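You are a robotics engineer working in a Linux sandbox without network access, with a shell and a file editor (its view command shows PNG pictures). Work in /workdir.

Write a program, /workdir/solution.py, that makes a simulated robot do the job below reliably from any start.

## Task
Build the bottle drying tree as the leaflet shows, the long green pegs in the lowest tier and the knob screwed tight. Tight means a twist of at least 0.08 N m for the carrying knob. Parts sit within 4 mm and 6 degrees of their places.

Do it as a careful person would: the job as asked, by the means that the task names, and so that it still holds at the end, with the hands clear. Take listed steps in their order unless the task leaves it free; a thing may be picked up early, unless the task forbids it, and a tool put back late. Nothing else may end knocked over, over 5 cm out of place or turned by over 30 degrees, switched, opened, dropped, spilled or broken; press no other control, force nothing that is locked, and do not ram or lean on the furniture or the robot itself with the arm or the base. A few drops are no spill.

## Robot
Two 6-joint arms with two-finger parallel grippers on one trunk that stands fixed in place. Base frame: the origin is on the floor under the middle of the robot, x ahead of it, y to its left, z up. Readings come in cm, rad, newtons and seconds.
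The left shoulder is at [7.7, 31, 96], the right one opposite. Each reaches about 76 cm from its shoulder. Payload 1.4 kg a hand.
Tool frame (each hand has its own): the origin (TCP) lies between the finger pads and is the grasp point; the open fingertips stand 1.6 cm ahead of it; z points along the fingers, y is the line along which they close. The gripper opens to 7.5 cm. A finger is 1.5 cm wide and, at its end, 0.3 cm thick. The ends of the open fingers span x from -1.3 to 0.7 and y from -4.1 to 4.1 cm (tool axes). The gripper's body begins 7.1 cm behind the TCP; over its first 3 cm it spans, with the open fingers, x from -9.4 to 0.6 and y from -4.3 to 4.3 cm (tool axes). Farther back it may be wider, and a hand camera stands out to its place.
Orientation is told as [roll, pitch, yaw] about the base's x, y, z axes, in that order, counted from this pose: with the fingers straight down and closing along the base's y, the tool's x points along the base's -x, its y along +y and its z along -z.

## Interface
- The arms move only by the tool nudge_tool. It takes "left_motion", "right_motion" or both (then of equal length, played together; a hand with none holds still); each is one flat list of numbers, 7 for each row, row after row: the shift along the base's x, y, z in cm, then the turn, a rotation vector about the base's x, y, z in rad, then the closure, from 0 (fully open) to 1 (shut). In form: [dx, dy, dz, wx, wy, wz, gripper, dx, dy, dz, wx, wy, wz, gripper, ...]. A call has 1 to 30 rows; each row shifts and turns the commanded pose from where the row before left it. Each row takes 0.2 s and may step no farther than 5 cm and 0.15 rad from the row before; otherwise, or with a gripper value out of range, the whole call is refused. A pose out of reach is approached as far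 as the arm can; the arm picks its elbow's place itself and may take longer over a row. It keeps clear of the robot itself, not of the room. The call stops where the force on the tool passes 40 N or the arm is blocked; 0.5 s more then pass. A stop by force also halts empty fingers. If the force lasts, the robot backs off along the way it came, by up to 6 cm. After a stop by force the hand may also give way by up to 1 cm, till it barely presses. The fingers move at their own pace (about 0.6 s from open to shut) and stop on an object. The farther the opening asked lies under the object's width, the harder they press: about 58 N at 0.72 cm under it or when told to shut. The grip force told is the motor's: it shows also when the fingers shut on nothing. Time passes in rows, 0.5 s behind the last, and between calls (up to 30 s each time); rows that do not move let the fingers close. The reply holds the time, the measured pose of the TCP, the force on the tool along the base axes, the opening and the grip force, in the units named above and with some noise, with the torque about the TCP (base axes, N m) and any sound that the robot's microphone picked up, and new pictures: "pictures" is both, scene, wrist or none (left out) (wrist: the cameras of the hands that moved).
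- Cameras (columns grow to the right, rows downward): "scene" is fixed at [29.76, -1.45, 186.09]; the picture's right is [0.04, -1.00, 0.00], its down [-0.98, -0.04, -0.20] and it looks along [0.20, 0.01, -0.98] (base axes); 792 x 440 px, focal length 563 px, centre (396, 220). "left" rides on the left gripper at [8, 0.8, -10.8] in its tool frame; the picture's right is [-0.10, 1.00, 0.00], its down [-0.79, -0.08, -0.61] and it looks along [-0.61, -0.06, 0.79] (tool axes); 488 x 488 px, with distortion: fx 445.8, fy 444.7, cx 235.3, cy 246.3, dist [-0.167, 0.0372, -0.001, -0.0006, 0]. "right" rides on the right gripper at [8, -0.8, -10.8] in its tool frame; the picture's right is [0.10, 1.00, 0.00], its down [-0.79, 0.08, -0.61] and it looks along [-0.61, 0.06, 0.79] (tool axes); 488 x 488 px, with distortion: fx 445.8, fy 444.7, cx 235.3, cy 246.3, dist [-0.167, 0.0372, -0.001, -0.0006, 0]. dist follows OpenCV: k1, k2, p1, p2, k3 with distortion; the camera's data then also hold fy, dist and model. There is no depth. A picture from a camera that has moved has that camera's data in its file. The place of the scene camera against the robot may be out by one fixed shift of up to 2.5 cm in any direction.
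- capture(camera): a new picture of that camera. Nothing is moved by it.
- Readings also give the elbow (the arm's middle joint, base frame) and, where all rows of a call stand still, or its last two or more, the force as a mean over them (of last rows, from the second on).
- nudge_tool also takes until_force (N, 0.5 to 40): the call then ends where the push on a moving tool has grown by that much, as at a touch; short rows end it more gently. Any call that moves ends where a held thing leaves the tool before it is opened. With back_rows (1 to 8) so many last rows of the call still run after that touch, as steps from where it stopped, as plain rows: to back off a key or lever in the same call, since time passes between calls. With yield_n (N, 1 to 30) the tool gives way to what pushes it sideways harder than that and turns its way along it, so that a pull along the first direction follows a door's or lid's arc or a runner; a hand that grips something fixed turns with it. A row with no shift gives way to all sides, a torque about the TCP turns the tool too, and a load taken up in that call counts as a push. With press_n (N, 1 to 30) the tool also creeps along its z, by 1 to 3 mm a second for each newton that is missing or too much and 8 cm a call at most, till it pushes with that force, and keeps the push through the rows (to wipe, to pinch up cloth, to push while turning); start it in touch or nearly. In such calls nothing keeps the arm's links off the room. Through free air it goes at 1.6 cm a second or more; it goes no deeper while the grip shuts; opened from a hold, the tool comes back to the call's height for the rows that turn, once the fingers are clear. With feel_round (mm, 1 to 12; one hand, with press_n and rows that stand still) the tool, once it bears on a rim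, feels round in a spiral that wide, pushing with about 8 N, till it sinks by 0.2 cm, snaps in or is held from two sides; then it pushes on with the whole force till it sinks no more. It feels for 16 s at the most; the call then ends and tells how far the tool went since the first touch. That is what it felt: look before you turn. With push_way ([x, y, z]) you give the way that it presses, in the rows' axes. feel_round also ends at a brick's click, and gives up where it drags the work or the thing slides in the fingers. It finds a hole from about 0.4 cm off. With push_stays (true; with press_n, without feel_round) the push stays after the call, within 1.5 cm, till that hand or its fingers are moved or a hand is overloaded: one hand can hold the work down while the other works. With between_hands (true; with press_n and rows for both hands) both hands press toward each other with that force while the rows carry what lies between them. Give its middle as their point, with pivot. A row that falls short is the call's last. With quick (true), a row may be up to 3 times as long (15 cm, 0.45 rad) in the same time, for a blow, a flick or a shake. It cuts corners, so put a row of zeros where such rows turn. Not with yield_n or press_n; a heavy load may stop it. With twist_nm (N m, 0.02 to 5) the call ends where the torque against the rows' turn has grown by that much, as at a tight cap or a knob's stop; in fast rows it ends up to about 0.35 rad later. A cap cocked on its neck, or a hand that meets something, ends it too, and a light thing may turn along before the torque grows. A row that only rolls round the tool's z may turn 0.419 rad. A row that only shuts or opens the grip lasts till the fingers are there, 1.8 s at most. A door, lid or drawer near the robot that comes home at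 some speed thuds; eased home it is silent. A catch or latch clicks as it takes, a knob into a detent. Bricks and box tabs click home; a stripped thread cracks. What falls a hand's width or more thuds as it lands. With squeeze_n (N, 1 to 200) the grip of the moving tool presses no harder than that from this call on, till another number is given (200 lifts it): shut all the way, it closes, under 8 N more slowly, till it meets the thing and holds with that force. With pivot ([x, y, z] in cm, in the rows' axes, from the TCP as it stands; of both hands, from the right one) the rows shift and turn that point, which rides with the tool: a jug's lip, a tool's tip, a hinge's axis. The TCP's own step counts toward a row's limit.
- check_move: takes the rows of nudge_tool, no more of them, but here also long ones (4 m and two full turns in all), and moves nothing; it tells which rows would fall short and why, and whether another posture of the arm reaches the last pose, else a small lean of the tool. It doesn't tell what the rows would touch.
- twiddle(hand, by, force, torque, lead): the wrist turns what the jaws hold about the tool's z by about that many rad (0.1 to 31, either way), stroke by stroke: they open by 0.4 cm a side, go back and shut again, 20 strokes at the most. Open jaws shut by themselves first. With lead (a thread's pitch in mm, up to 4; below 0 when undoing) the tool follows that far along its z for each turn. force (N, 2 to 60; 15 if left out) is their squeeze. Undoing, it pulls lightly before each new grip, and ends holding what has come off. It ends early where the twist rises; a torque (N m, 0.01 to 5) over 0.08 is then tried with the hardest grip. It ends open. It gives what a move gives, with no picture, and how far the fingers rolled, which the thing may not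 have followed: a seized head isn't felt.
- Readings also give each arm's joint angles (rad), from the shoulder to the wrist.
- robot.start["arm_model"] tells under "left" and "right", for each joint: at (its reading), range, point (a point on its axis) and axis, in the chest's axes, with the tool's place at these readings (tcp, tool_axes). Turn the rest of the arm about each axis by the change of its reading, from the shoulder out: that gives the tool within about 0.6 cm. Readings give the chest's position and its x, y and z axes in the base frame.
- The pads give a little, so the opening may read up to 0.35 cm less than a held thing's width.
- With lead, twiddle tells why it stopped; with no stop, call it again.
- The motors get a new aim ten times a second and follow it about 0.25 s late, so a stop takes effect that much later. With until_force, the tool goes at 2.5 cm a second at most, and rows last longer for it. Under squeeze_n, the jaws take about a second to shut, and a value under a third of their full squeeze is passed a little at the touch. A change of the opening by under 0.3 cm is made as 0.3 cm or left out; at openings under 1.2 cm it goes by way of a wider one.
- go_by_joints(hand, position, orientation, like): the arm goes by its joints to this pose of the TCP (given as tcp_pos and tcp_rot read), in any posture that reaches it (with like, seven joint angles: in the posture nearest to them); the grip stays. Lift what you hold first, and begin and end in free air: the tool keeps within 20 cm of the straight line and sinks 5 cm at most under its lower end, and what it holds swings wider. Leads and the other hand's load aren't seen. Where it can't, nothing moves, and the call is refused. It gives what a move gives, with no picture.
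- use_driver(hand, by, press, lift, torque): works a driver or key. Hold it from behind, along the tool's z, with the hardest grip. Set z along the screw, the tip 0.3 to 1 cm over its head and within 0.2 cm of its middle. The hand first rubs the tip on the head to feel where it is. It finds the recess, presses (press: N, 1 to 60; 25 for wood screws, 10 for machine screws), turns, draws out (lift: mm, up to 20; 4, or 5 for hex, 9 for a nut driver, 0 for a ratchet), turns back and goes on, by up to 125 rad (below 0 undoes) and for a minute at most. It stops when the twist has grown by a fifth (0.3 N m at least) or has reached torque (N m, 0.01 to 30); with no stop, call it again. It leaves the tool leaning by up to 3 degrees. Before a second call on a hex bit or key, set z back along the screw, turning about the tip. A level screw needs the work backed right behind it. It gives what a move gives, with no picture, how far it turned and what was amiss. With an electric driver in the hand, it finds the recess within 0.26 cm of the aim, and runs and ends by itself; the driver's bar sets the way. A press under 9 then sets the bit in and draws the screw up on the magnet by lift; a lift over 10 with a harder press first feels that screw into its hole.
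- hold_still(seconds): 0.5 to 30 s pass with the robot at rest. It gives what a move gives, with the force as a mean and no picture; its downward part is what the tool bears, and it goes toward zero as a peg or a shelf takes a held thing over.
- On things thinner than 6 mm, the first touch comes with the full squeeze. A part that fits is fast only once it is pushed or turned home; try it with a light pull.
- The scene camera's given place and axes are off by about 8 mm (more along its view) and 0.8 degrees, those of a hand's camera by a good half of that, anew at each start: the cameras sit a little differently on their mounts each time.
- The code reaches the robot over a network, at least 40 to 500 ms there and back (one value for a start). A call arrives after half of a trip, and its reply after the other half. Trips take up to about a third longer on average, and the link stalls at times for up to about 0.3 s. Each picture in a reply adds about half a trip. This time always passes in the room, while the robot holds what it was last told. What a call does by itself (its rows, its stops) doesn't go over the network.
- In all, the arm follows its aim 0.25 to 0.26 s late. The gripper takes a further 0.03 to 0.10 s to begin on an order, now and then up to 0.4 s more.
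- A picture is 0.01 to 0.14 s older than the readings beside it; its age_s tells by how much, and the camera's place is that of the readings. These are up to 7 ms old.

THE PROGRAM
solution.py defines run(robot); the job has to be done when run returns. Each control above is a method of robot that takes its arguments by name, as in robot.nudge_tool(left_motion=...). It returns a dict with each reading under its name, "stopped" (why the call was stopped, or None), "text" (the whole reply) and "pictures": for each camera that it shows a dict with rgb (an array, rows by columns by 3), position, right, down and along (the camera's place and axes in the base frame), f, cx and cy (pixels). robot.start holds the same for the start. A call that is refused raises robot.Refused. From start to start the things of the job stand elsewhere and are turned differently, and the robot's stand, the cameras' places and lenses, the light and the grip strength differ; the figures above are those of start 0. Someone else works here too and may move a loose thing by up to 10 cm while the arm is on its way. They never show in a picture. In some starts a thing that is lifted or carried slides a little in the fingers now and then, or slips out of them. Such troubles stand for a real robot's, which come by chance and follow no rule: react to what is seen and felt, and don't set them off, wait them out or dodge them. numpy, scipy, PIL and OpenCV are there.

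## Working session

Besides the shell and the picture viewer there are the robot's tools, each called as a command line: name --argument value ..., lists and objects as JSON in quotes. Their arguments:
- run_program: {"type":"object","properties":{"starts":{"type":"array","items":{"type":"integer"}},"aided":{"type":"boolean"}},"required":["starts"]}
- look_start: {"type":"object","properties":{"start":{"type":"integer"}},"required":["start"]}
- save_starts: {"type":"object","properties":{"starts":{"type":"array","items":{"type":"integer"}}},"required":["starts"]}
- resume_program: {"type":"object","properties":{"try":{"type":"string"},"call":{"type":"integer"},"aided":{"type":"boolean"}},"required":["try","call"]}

Start 0 reads:
time_s: 0.0
left_tcp_pos: [26.68, 45.57, 95.87]
left_tcp_rot: [0.014, 0.016, 0.006]
left_force: [0.0, 0.8, -0.6]
left_ft_torque: [-0.04, 0.01, -0.03]
left_grip_width: 7.5
left_grip_force: 0.0
left_joint angles: [-0.546, 0.098, 0.0, 1.81, 1.239, 1.59, -0.539]
left_elbow: [9.91, 32.41, 122.3]
right_tcp_pos: [25.5, -47.09, 95.8]
right_tcp_rot: [-0.01, 0.012, -0.006]
right_force: [0.9, -1.0, 0.9]
right_ft_torque: [-0.03, 0.03, -0.02]
right_grip_width: 7.5
right_grip_force: 0.1
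right_joint angles: [-0.613, 0.089, 0.0, 1.82, 1.236, 1.587, -0.607]
right_elbow: [9.6, -32.5, 122.31]
chest position: [-0.0, -0.0, 95.99]
chest axes: [[1.0, -0.0004, 0.0], [0.0004, 1.0, 0.0], [0.0, 0.0, 1.0]]
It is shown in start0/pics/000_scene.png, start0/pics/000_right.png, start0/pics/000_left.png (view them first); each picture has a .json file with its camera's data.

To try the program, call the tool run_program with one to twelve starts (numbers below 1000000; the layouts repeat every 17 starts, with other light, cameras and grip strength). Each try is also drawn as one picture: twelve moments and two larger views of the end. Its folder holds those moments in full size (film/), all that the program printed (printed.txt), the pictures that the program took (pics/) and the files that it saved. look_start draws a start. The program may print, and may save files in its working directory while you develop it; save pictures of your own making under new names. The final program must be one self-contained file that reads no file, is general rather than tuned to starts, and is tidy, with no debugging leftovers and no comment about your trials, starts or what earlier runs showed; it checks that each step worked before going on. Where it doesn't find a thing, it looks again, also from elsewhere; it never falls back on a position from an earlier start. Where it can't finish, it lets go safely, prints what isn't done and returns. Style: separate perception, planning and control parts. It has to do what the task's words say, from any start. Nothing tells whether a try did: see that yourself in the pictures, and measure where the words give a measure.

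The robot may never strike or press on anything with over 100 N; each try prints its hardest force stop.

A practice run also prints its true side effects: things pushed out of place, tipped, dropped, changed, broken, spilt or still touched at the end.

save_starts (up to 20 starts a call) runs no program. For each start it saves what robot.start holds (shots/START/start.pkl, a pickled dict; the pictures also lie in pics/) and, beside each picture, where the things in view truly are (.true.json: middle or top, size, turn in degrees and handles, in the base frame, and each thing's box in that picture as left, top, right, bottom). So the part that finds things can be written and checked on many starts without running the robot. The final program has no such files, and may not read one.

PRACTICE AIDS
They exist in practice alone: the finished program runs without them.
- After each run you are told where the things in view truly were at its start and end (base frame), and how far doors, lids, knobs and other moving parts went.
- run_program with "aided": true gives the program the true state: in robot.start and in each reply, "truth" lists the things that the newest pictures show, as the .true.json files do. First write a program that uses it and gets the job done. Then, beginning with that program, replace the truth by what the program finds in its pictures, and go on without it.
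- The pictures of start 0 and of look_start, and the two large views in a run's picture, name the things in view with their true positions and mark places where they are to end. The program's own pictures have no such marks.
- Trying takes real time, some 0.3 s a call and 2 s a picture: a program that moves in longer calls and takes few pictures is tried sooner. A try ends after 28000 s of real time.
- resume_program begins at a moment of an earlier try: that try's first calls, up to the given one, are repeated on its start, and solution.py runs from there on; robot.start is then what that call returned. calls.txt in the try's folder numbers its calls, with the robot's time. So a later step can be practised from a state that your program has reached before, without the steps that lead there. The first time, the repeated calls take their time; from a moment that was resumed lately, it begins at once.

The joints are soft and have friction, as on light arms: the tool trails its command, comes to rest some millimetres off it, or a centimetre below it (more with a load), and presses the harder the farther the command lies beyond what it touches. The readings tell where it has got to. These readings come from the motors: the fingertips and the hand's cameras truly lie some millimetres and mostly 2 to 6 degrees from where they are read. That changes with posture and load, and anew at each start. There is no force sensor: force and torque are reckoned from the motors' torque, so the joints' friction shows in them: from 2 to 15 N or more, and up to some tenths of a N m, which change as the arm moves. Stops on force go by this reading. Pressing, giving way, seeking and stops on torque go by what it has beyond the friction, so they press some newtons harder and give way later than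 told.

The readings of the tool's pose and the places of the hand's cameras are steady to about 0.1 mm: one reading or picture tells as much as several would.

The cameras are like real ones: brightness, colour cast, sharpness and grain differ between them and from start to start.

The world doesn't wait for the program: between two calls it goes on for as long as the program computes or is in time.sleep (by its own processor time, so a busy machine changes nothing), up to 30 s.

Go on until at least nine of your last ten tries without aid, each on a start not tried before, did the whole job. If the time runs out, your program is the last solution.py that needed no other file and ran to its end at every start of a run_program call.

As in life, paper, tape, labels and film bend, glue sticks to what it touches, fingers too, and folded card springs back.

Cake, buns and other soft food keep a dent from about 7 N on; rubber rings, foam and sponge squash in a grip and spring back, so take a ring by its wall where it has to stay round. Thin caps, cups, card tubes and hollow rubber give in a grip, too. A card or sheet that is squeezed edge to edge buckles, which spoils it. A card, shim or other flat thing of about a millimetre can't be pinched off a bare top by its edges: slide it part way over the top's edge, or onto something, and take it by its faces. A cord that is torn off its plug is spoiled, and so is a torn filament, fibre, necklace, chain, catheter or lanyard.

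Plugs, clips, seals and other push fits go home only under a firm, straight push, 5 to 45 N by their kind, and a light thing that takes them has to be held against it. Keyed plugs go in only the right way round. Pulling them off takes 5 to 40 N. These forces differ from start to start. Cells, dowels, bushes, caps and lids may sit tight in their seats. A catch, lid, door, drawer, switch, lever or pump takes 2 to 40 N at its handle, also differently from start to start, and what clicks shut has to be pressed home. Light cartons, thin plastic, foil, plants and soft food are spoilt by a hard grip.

```bash
cd /workdir; ls -laR . | head -50; for f in start0/pics/*.json; do echo $f; cat $f; echo; done; nproc; free -g; python3 -c "import cv2, scipy, numpy; print(cv2.__version__, scipy.__version__, numpy.__version__)"; pip list 2>/dev/null
```

```text
.:
total 16
drwxr-xr-x  4 agent agent 4096 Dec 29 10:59 .
drwxr-xr-x 22 root  root  4096 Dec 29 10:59 ..
drwxr-xr-x  2 agent agent 4096 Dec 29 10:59 pics
drwxr-xr-x  3 agent agent 4096 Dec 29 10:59 start0

./pics:
total 8
drwxr-xr-x 2 agent agent 4096 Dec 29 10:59 .
drwxr-xr-x 4 agent agent 4096 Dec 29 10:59 ..

./start0:
total 12
drwxr-xr-x 3 agent agent 4096 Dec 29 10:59 .
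drwxr-xr-x 4 agent agent 4096 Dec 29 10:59 ..
drwxr-xr-x 2 agent agent 4096 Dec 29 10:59 pics

./start0/pics:
total 1076
drwxr-xr-x 2 agent agent   4096 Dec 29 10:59 .
drwxr-xr-x 3 agent agent   4096 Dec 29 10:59 ..
-rw-r--r-- 1 agent agent    274 Jan  1  1970 000_left.json
-rw-r--r-- 1 agent agent 311135 Jan  1  1970 000_left.png
-rw-r--r-- 1 agent agent    272 Jan  1  1970 000_right.json
-rw-r--r-- 1 agent agent 232409 Jan  1  1970 000_right.png
-rw-r--r-- 1 agent agent    195 Jan  1  1970 000_scene.json
-rw-r--r-- 1 agent agent 532739 Jan  1  1970 000_scene.png
start0/pics/000_left.json
{"position": [18.89, 46.2, 106.79], "right": [0.0928, 0.9956, 0.0124], "down": [0.7981, -0.0819, 0.5969], "along": [0.5954, -0.0455, -0.8022], "f": 445.8, "cx": 235.3, "cy": 246.3, "fy": 444.7, "dist": [-0.167, 0.0372, -0.001, -0.0006, 0], "model": "radial", "age_s": 0.101}
start0/pics/000_right.json
{"position": [17.61, -47.66, 106.66], "right": [-0.091, 0.9958, -0.0089], "down": [0.7962, 0.0782, 0.6], "along": [0.5982, 0.0474, -0.7999], "f": 445.8, "cx": 235.3, "cy": 246.3, "fy": 444.7, "dist": [-0.167, 0.0372, -0.001, -0.0006, 0], "model": "radial", "age_s": 0.101}
start0/pics/000_scene.json
{"position": [29.76, -1.45, 186.09], "right": [0.0358, -0.9994, 0.0], "down": [-0.9782, -0.0351, -0.2048], "along": [0.2047, 0.0073, -0.9788], "f": 563.4, "cx": 396.0, "cy": 220.0, "age_s": 0.11}
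2
               total        used        free      shared  buff/cache   available
Mem:               3           0           3           0           0           3
Swap:              0           0           0
4.12.0 1.16.1 2.3.5
```

View /workdir/start0/pics/000_scene.png

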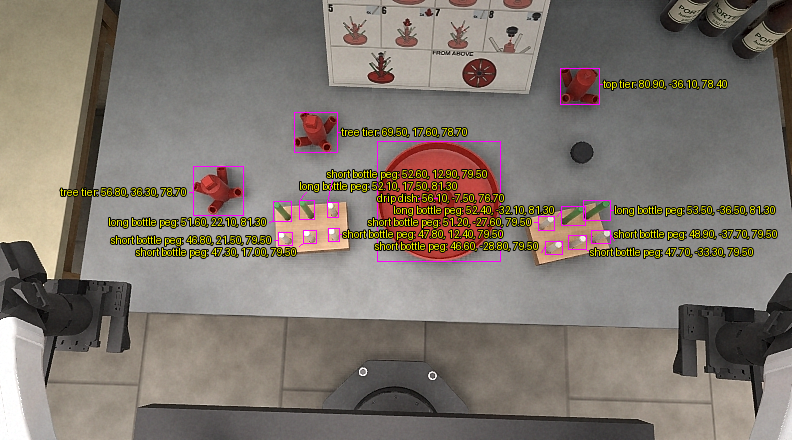

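View /workdir/start0/pics/000_right.png

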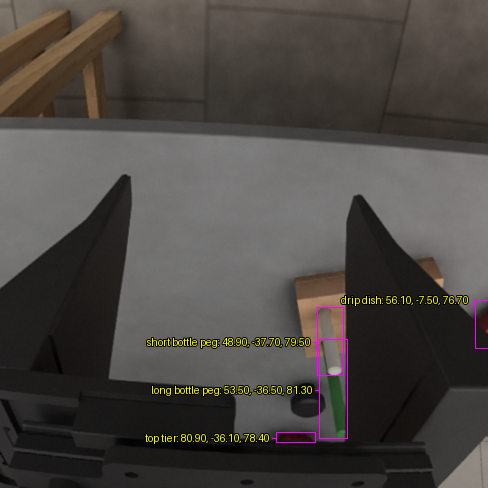

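View /workdir/start0/pics/000_left.png

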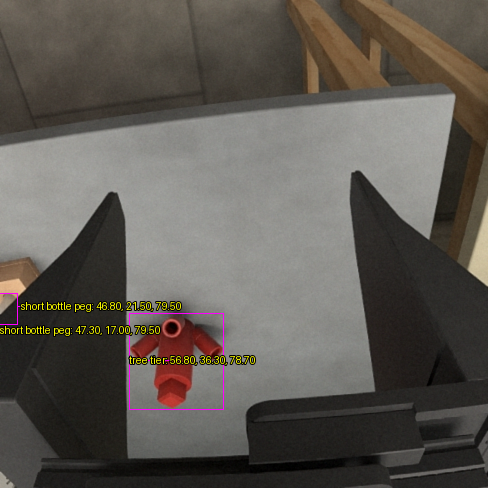

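save_starts --starts '[0,1,2,3,4,5,6,7,8,9,10,11,12,13,14,15,16]'

```text
shots/0: start.pkl, pics/000_scene.true.json, pics/000_right.true.json, pics/000_left.true.json
shots/1: start.pkl, pics/000_scene.true.json, pics/000_right.true.json, pics/000_left.true.json
shots/2: start.pkl, pics/000_scene.true.json, pics/000_right.true.json, pics/000_left.true.json
shots/3: start.pkl, pics/000_scene.true.json, pics/000_right.true.json, pics/000_left.true.json
shots/4: start.pkl, pics/000_scene.true.json, pics/000_right.true.json, pics/000_left.true.json
shots/5: start.pkl, pics/000_scene.true.json, pics/000_right.true.json, pics/000_left.true.json
shots/6: start.pkl, pics/000_scene.true.json, pics/000_right.true.json, pics/000_left.true.json
shots/7: start.pkl, pics/000_scene.true.json, pics/000_right.true.json, pics/000_left.true.json
shots/8: start.pkl, pics/000_scene.true.json, pics/000_right.true.json, pics/000_left.true.json
shots/9: start.pkl, pics/000_scene.true.json, pics/000_right.true.json, pics/000_left.true.json
shots/10: start.pkl, pics/000_scene.true.json, pics/000_right.true.json, pics/000_left.true.json
shots/11: start.pkl, pics/000_scene.true.json, pics/000_right.true.json, pics/000_left.true.json
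shots/12: start.pkl, pics/000_scene.true.json, pics/000_right.true.json, pics/000_left.true.json
shots/13: start.pkl, pics/000_scene.true.json, pics/000_right.true.json, pics/000_left.true.json
shots/14: start.pkl, pics/000_scene.true.json, pics/000_right.true.json, pics/000_left.true.json
shots/15: start.pkl, pics/000_scene.true.json, pics/000_right.true.json, pics/000_left.true.json
shots/16: start.pkl, pics/000_scene.true.json, pics/000_right.true.json, pics/000_left.true.json
```

```bash
cd /workdir; ls -R shots/0; for f in shots/0/pics/*.true.json; do echo $f; cat $f; echo; done; python3 -c "
import pickle
d=pickle.load(open('shots/0/start.pkl','rb'))
for k,v in d.items():
    if k=='pictures':
        for c,p in v.items():
            print(c,{a:(b if a!='rgb' else b.shape) for a,b in p.items()})
    else: print(k,':',v)
"
```

```text
shots/0:
pics
start.pkl

shots/0/pics:
000_left.json
000_left.png
000_left.true.json
000_right.json
000_right.png
000_right.true.json
000_scene.json
000_scene.png
000_scene.true.json
shots/0/pics/000_left.true.json
{"time_s": 0.0, "things": [{"name": "drip dish", "centre": [56.1, -7.5, 76.7], "size": [24.4, 24.4, 5.5], "yaw": 72.0, "tilt": 0, "foot_top_z": [74.0, 79.5]}, {"name": "tree tier", "centre": [69.5, 17.6, 78.7], "size": [10.1, 10.1, 9.5], "yaw": -54.0, "tilt": 0, "foot_top_z": [74.0, 83.5]}, {"name": "long bottle peg", "centre": [53.5, -36.5, 81.3], "size": [1.2, 1.2, 13.0], "yaw": -75.0, "tilt": 0, "foot_top_z": [74.8, 87.8]}, {"name": "long bottle peg", "centre": [52.4, -32.1, 81.3], "size": [1.2, 1.2, 13.0], "yaw": -75.0, "tilt": 0, "foot_top_z": [74.8, 87.8]}, {"name": "long bottle peg", "centre": [51.6, 22.1, 81.3], "size": [1.2, 1.2, 13.0], "yaw": -84.0, "tilt": 0, "foot_top_z": [74.8, 87.8]}, {"name": "long bottle peg",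 "centre": [52.1, 17.5, 81.3], "size": [1.2, 1.2, 13.0], "yaw": -84.0, "tilt": 0, "foot_top_z": [74.8, 87.8]}, {"name": "tree tier", "centre": [56.8, 36.3, 78.7], "size": [10.1, 10.1, 9.5], "yaw": 174.0, "tilt": 0, "foot_top_z": [74.0, 83.5], "box": [129, 313, 223, 409]}, {"name": "short bottle peg", "centre": [48.9, -37.7, 79.5], "size": [1.2, 1.2, 9.5], "yaw": -75.0, "tilt": 0, "foot_top_z": [74.8, 84.3]}, {"name": "short bottle peg", "centre": [47.7, -33.3, 79.5], "size": [1.2, 1.2, 9.5], "yaw": -75.0, "tilt": 0, "foot_top_z": [74.8, 84.3]}, {"name": "short bottle peg", "centre": [46.6, -28.8, 79.5], "size": [1.2, 1.2, 9.5], "yaw": -75.0, "tilt": 0, "foot_top_z": [74.8, 84.3]}, {"name": "short bottle peg", "centre": [51.2, -27.6, 79.5], "size": [1.2, 1.2, 9.5], "yaw": -75.0, "tilt": 0, "foot_top_z": [74.8, 84.3]}, {"name": "top tier", "centre": [80.9, -36.1, 78.4], "size": [10.1, 10.1, 8.9], "yaw": 134.0, "tilt": 0, "foot_top_z": [74.0, 82.9]}, {"name": "short bottle peg", "centre": [47.8, 12.4, 79.5], "size": [1.2, 1.2, 9.5], "yaw": -84.0, "tilt": 0, "foot_top_z": [74.8, 84.3]}, {"name": "short bottle peg", "centre": [47.3, 17.0, 79.5], "size": [1.2, 1.2, 9.5], "yaw": -84.0, "tilt": 0, "foot_top_z": [74.8, 84.3], "box": [-33, 300, -20, 326]}, {"name": "short bottle peg", "centre": [46.8, 21.5, 79.5], "size": [1.2, 1.2, 9.5], "yaw": -84.0, "tilt": 0, "foot_top_z": [74.8, 84.3], "box": [-10, 293, 17, 324]}, {"name": "short bottle peg", "centre": [52.6, 12.9, 79.5], "size": [1.2, 1.2, 9.5], "yaw": -84.0, "tilt": 0, "foot_top_z": [74.8, 84.3]}]}
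shots/0/pics/000_right.true.json
{"time_s": 0.0, "things": [{"name": "drip dish", "centre": [56.1, -7.5, 76.7], "size": [24.4, 24.4, 5.5], "yaw": 72.0, "tilt": 0, "foot_top_z": [74.0, 79.5], "box": [475, 300, 503, 348]}, {"name": "tree tier", "centre": [69.5, 17.6, 78.7], "size": [10.1, 10.1, 9.5], "yaw": -54.0, "tilt": 0, "foot_top_z": [74.0, 83.5]}, {"name": "long bottle peg", "centre": [53.5, -36.5, 81.3], "size": [1.2, 1.2, 13.0], "yaw": -75.0, "tilt": 0, "foot_top_z": [74.8, 87.8], "box": [319, 339, 347, 438]}, {"name": "long bottle peg", "centre": [52.4, -32.1, 81.3], "size": [1.2, 1.2, 13.0], "yaw": -75.0, "tilt": 0, "foot_top_z": [74.8, 87.8]}, {"name": "long bottle peg", "centre": [51.6, 22.1, 81.3], "size": [1.2, 1.2, 13.0], "yaw": -84.0, "tilt": 0, "foot_top_z": [74.8, 87.8]}, {"name": "long bottle peg", "centre": [52.1, 17.5, 81.3], "size": [1.2, 1.2, 13.0], "yaw": -84.0, "tilt": 0, "foot_top_z": [74.8, 87.8]}, {"name": "tree tier", "centre": [56.8, 36.3, 78.7], "size": [10.1, 10.1, 9.5], "yaw": 174.0, "tilt": 0, "foot_top_z": [74.0, 83.5]}, {"name": "short bottle peg", "centre": [48.9, -37.7, 79.5], "size": [1.2, 1.2, 9.5], "yaw": -75.0, "tilt": 0, "foot_top_z": [74.8, 84.3], "box": [317, 307, 343, 375]}, {"name": "short bottle peg", "centre": [47.7, -33.3, 79.5], "size": [1.2, 1.2, 9.5], "yaw": -75.0, "tilt": 0, "foot_top_z": [74.8, 84.3]}, {"name": "short bottle peg", "centre": [46.6, -28.8, 79.5], "size": [1.2, 1.2, 9.5], "yaw": -75.0, "tilt": 0, "foot_top_z": [74.8, 84.3]}, {"name": "short bottle peg", "centre": [51.2, -27.6, 79.5], "size": [1.2, 1.2, 9.5], "yaw": -75.0, "tilt": 0, "foot_top_z": [74.8, 84.3]}, {"name": "top tier", "centre": [80.9, -36.1, 78.4], "size": [10.1, 10.1, 8.9], "yaw": 134.0, "tilt": 0, "foot_top_z": [74.0, 82.9], "box": [276, 432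, 315, 442]}, {"name": "short bottle peg", "centre": [47.8, 12.4, 79.5], "size": [1.2, 1.2, 9.5], "yaw": -84.0, "tilt": 0, "foot_top_z": [74.8, 84.3]}, {"name": "short bottle peg", "centre": [47.3, 17.0, 79.5], "size": [1.2, 1.2, 9.5], "yaw": -84.0, "tilt": 0, "foot_top_z": [74.8, 84.3]}, {"name": "short bottle peg", "centre": [46.8, 21.5, 79.5], "size": [1.2, 1.2, 9.5], "yaw": -84.0, "tilt": 0, "foot_top_z": [74.8, 84.3]}, {"name": "short bottle peg", "centre": [52.6, 12.9, 79.5], "size": [1.2, 1.2, 9.5], "yaw": -84.0, "tilt": 0, "foot_top_z": [74.8, 84.3]}]}
shots/0/pics/000_scene.true.json
{"time_s": 0.0, "things": [{"name": "drip dish", "centre": [56.1, -7.5, 76.7], "size": [24.4, 24.4, 5.5], "yaw": 72.0, "tilt": 0, "foot_top_z": [74.0, 79.5], "box": [377, 141, 500, 261]}, {"name": "tree tier", "centre": [69.5, 17.6, 78.7], "size": [10.1, 10.1, 9.5], "yaw": -54.0, "tilt": 0, "foot_top_z": [74.0, 83.5], "box": [294, 112, 337, 152]}, {"name": "long bottle peg", "centre": [53.5, -36.5, 81.3], "size": [1.2, 1.2, 13.0], "yaw": -75.0, "tilt": 0, "foot_top_z": [74.8, 87.8], "box": [583, 200, 610, 220]}, {"name": "long bottle peg", "centre": [52.4, -32.1, 81.3], "size": [1.2, 1.2, 13.0], "yaw": -75.0, "tilt": 0, "foot_top_z": [74.8, 87.8], "box": [561, 206, 585, 225]}, {"name": "long bottle peg", "centre": [51.6, 22.1, 81.3], "size": [1.2, 1.2, 13.0], "yaw": -84.0, "tilt": 0, "foot_top_z": [74.8, 87.8], "box": [273, 201, 291, 221]}, {"name": "long bottle peg", "centre": [52.1, 17.5, 81.3], "size": [1.2, 1.2, 13.0], "yaw": -84.0, "tilt": 0, "foot_top_z": [74.8, 87.8], "box": [299, 200, 314, 219]}, {"name": "tree tier", "centre": [56.8, 36.3, 78.7], "size": [10.1, 10.1, 9.5], "yaw": 174.0, "tilt": 0, "foot_top_z": [74.0, 83.5], "box": [193, 166, 243, 215]}, {"name": "short bottle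 peg", "centre": [48.9, -37.7, 79.5], "size": [1.2, 1.2, 9.5], "yaw": -75.0, "tilt": 0, "foot_top_z": [74.8, 84.3], "box": [591, 230, 610, 243]}, {"name": "short bottle peg", "centre": [47.7, -33.3, 79.5], "size": [1.2, 1.2, 9.5], "yaw": -75.0, "tilt": 0, "foot_top_z": [74.8, 84.3], "box": [568, 235, 586, 249]}, {"name": "short bottle peg", "centre": [46.6, -28.8, 79.5], "size": [1.2, 1.2, 9.5], "yaw": -75.0, "tilt": 0, "foot_top_z": [74.8, 84.3], "box": [545, 241, 562, 254]}, {"name": "short bottle peg", "centre": [51.2, -27.6, 79.5], "size": [1.2, 1.2, 9.5], "yaw": -75.0, "tilt": 0, "foot_top_z": [74.8, 84.3], "box": [538, 216, 554, 230]}, {"name": "top tier", "centre": [80.9, -36.1, 78.4], "size": [10.1, 10.1, 8.9], "yaw": 134.0, "tilt": 0, "foot_top_z": [74.0, 82.9], "box": [560, 68, 599, 104]}, {"name": "short bottle peg", "centre": [47.8, 12.4, 79.5], "size": [1.2, 1.2, 9.5], "yaw": -84.0, "tilt": 0, "foot_top_z": [74.8, 84.3], "box": [328, 228, 339, 241]}, {"name": "short bottle peg", "centre": [47.3, 17.0, 79.5], "size": [1.2, 1.2, 9.5], "yaw": -84.0, "tilt": 0, "foot_top_z": [74.8, 84.3], "box": [303, 230, 316, 243]}, {"name": "short bottle peg", "centre": [46.8, 21.5, 79.5], "size": [1.2, 1.2, 9.5], "yaw": -84.0, "tilt": 0, "foot_top_z": [74.8, 84.3], "box": [278, 232, 292, 245]}, {"name": "short bottle peg", "centre": [52.6, 12.9, 79.5], "size": [1.2, 1.2, 9.5], "yaw": -84.0, "tilt": 0, "foot_top_z": [74.8, 84.3], "box": [327, 202, 338, 217]}]}
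stopped : None
text : time_s: 0.0
left_tcp_pos: [26.68, 45.57, 95.87]
left_tcp_rot: [0.014, 0.016, 0.006]
left_force: [0.0, 0.8, -0.6]
left_ft_torque: [-0.04, 0.01, -0.03]
left_grip_width: 7.5
left_grip_force: 0.0
left_joint angles: [-0.546, 0.098, 0.0, 1.81, 1.239, 1.59, -0.539]
left_elbow: [9.91, 32.41, 122.3]
right_tcp_pos: [25.5, -47.09, 95.8]
right_tcp_rot: [-0.01, 0.012, -0.006]
right_force: [0.9, -1.0, 0.9]
right_ft_torque: [-0.03, 0.03, -0.02]
right_grip_width: 7.5
right_grip_force: 0.1
right_joint angles: [-0.613, 0.089, 0.0, 1.82, 1.236, 1.587, -0.607]
right_elbow: [9.6, -32.5, 122.31]
chest position: [-0.0, -0.0, 95.99]
chest axes: [[1.0, -0.0004, 0.0], [0.0004, 1.0, 0.0], [0.0, 0.0, 1.0]]
time_s : 0.0
left_tcp_pos : [26.68, 45.57, 95.87]
left_tcp_rot : [0.014, 0.016, 0.006]
left_force : [0.0, 0.8, -0.6]
left_ft_torque : [-0.04, 0.01, -0.03]
left_grip_width : 7.5
left_grip_force : 0.0
left_joint angles : [-0.546, 0.098, 0.0, 1.81, 1.239, 1.59, -0.539]
left_elbow : [9.91, 32.41, 122.3]
right_tcp_pos : [25.5, -47.09, 95.8]
right_tcp_rot : [-0.01, 0.012, -0.006]
right_force : [0.9, -1.0, 0.9]
right_ft_torque : [-0.03, 0.03, -0.02]
right_grip_width : 7.5
right_grip_force : 0.1
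right_joint angles : [-0.613, 0.089, 0.0, 1.82, 1.236, 1.587, -0.607]
right_elbow : [9.6, -32.5, 122.31]
chest position : [-0.0, -0.0, 95.99]
chest axes : [[1.0, -0.0004, 0.0], [0.0004, 1.0, 0.0], [0.0, 0.0, 1.0]]
scene {'position': array([ 29.76,  -1.45, 186.09]), 'right': array([ 0.0358, -0.9994,  0.    ]), 'down': array([-0.9782, -0.0351, -0.2048]), 'along': array([ 0.2047,  0.0073, -0.9788]), 'f': 563.4, 'cx': 396.0, 'cy': 220.0, 'age_s': 0.11, 'rgb': (440, 792, 3)}
right {'position': array([ 17.61, -47.66, 106.66]), 'right': array([-0.091 ,  0.9958, -0.0089]), 'down': array([0.7962, 0.0782, 0.6   ]), 'along': array([ 0.5982,  0.0474, -0.7999]), 'f': 445.8, 'cx': 235.3, 'cy': 246.3, 'fy': 444.7, 'dist': array([-0.167 ,  0.0372, -0.001 , -0.0006,  0.    ]), 'model': 'radial', 'age_s': 0.101, 'rgb': (488, 488, 3)}
left {'position': array([ 18.89,  46.2 , 106.79]), 'right': array([0.0928, 0.9956, 0.0124]), 'down': array([ 0.7981, -0.0819,  0.5969]), 'along': array([ 0.5954, -0.0455, -0.8022]), 'f': 445.8, 'cx': 235.3, 'cy': 246.3, 'fy': 444.7, 'dist': array([-0.167 ,  0.0372, -0.001 , -0.0006,  0.    ]), 'model': 'radial', 'age_s': 0.101, 'rgb': (488, 488, 3)}
arm_model : {'left': {'at': [-0.54611, 0.09721, 0.0, 1.81043, 1.23971, 1.59069, -0.53966], 'range': [[-2.58309, 3.01942], [-1.53589, 2.05949], [0.0, 0.0], [0.03491, 3.05433], [-1.53589, 1.53589], [0.03491, 3.10669], [-2.05949, 2.05949]], 'point': [[6.0, 30.0, -4.09], [7.71, 31.04, 0.0], [7.71, 31.04, 0.0], [9.9, 32.37, 26.28], [31.35, 45.41, 23.84], [34.69, 47.44, 16.42], [31.26, 45.44, 12.91]], 'axis': [[0.0, 0.0, -1.0], [-0.5194, 0.8545, 0.0], [0.0, 0.0, 0.0], [-0.5194, 0.8545, 0.0], [-0.5194, 0.8545, 0.0], [0.8545, 0.5194, -0.0058], [0.0153, -0.0141, 0.9998]], 'slides': [False, False, False, False, False, False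, False], 'tcp': [26.66, 45.59, -0.12], 'tool_axes': [[-0.9999, -0.0065, 0.0152], [-0.0063, 0.9999, 0.0142], [-0.0153, 0.0141, -0.9998]]}, 'right': {'at': [-0.61226, 0.08971, 0.0, 1.82055, 1.23482, 1.58598, -0.60703], 'range': [[-2.58309, 3.01942], [-1.53589, 2.05949], [0.0, 0.0], [0.03491, 3.05433], [-1.53589, 1.53589], [0.03491, 3.10669], [-2.05949, 2.05949]], 'point': [[6.0, -30.0, -4.09], [7.64, -31.15, 0.0], [7.64, -31.15, 0.0], [9.57, -32.51, 26.29], [30.11, -46.93, 23.79], [33.32, -49.19, 16.38], [30.05, -46.96, 12.86]], 'axis': [[0.0, 0.0, 1.0], [0.5747, 0.8183, 0.0], [0.0, 0.0, 0.0], [0.5747, 0.8183, 0.0], [0.5747, 0.8183, 0.0], [-0.8183, 0.5747, 0.0037], [-0.0118, -0.0103, -0.9999]], 'slides': [False, False, False, False, False, False, False], 'tcp': [25.5, -47.07, -0.19], 'tool_axes': [[-0.9999, 0.0053, 0.0117], [0.0051, 0.9999, -0.0104], [-0.0118, -0.0103, -0.9999]]}}
```

```bash
cd /workdir; mkdir -p v; python3 -c "
import pickle, numpy as np, cv2
ims=[]
for s in range(17):
    d=pickle.load(open(f'shots/{s}/start.pkl','rb'))
    im=d['pictures']['scene']['rgb'][:,:,::-1].copy()
    cv2.putText(im,str(s),(10,30),0,1,(0,255,255),2)
    ims.append(im)
    p=d['pictures']['scene']
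    print(s,p['position'],p['along'],p['f'],d['chest position'],im.shape)
ims.append(ims[0]*0)
for k in range(3):
    cv2.imwrite(f'v/m{k}.png',np.vstack([np.hstack(ims[k*6+2*i:k*6+2*i+2]) for i in range(3)]))
"
```

```text
0 [ 29.76  -1.45 186.09] [ 0.2047  0.0073 -0.9788] 563.4 [-0.0, -0.0, 95.99] (440, 792, 3)
1 [ 19.32   5.6  181.48] [ 0.2894 -0.048  -0.956 ] 488.0 [-0.01, 0.01, 96.0] (440, 792, 3)
2 [ 26.34 -20.04 180.76] [ 0.2329  0.1644 -0.9585] 408.9 [0.01, 0.0, 95.99] (440, 792, 3)
3 [ 24.97  82.66 197.46] [ 0.224  -0.523  -0.8224] 604.4 [0.0, 0.01, 96.02] (440, 792, 3)
4 [  7.47 -58.63 194.24] [ 0.269   0.4731 -0.8389] 604.4 [-0.01, 0.01, 95.99] (440, 792, 3)
5 [  2.03 -25.89 213.44] [ 0.3372  0.1905 -0.922 ] 604.4 [-0.01, -0.01, 95.98] (440, 792, 3)
6 [ 32.49 -24.68 182.93] [ 0.1827  0.2489 -0.9511] 467.2 [-0.01, -0.01, 96.01] (440, 792, 3)
7 [ 14.32  -3.24 179.31] [ 0.3247  0.0714 -0.9431] 527.2 [-0.01, -0.01, 96.0] (440, 792, 3)
8 [ 37.69  23.51 184.6 ] [ 0.1465 -0.2497 -0.9572] 512.0 [0.0, -0.01, 95.99] (440, 792, 3)
9 [ 37.97  28.98 177.73] [ 0.1059 -0.2671 -0.9578] 462.6 [-0.0, 0.01, 96.02] (440, 792, 3)
10 [ 34.   -30.46 180.32] [ 0.1763  0.2096 -0.9618] 414.8 [0.01, 0.0, 96.01] (440, 792, 3)
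11 [ 23.55 -48.28 214.75] [ 0.1803  0.3216 -0.9296] 604.4 [0.01, 0.0, 96.02] (440, 792, 3)
12 [ 36.09  -7.04 183.43] [ 0.1115  0.1602 -0.9808] 425.7 [0.01, 0.02, 95.99] (440, 792, 3)
13 [ 28.59 -13.92 183.3 ] [ 0.1821  0.1545 -0.9711] 431.5 [0.01, 0.0, 96.03] (440, 792, 3)
14 [ 15.33  -3.26 182.19] [ 0.3527  0.0237 -0.9354] 543.5 [-0.02, 0.0, 96.0] (440, 792, 3)
15 [ 32.27 -26.86 178.61] [ 0.1521  0.3378 -0.9288] 521.4 [0.01, -0.01, 95.98] (440, 792, 3)
16 [ 18.5   24.98 180.02] [ 0.2877 -0.213  -0.9337] 455.6 [0.0, -0.01, 95.99] (440, 792, 3)
```

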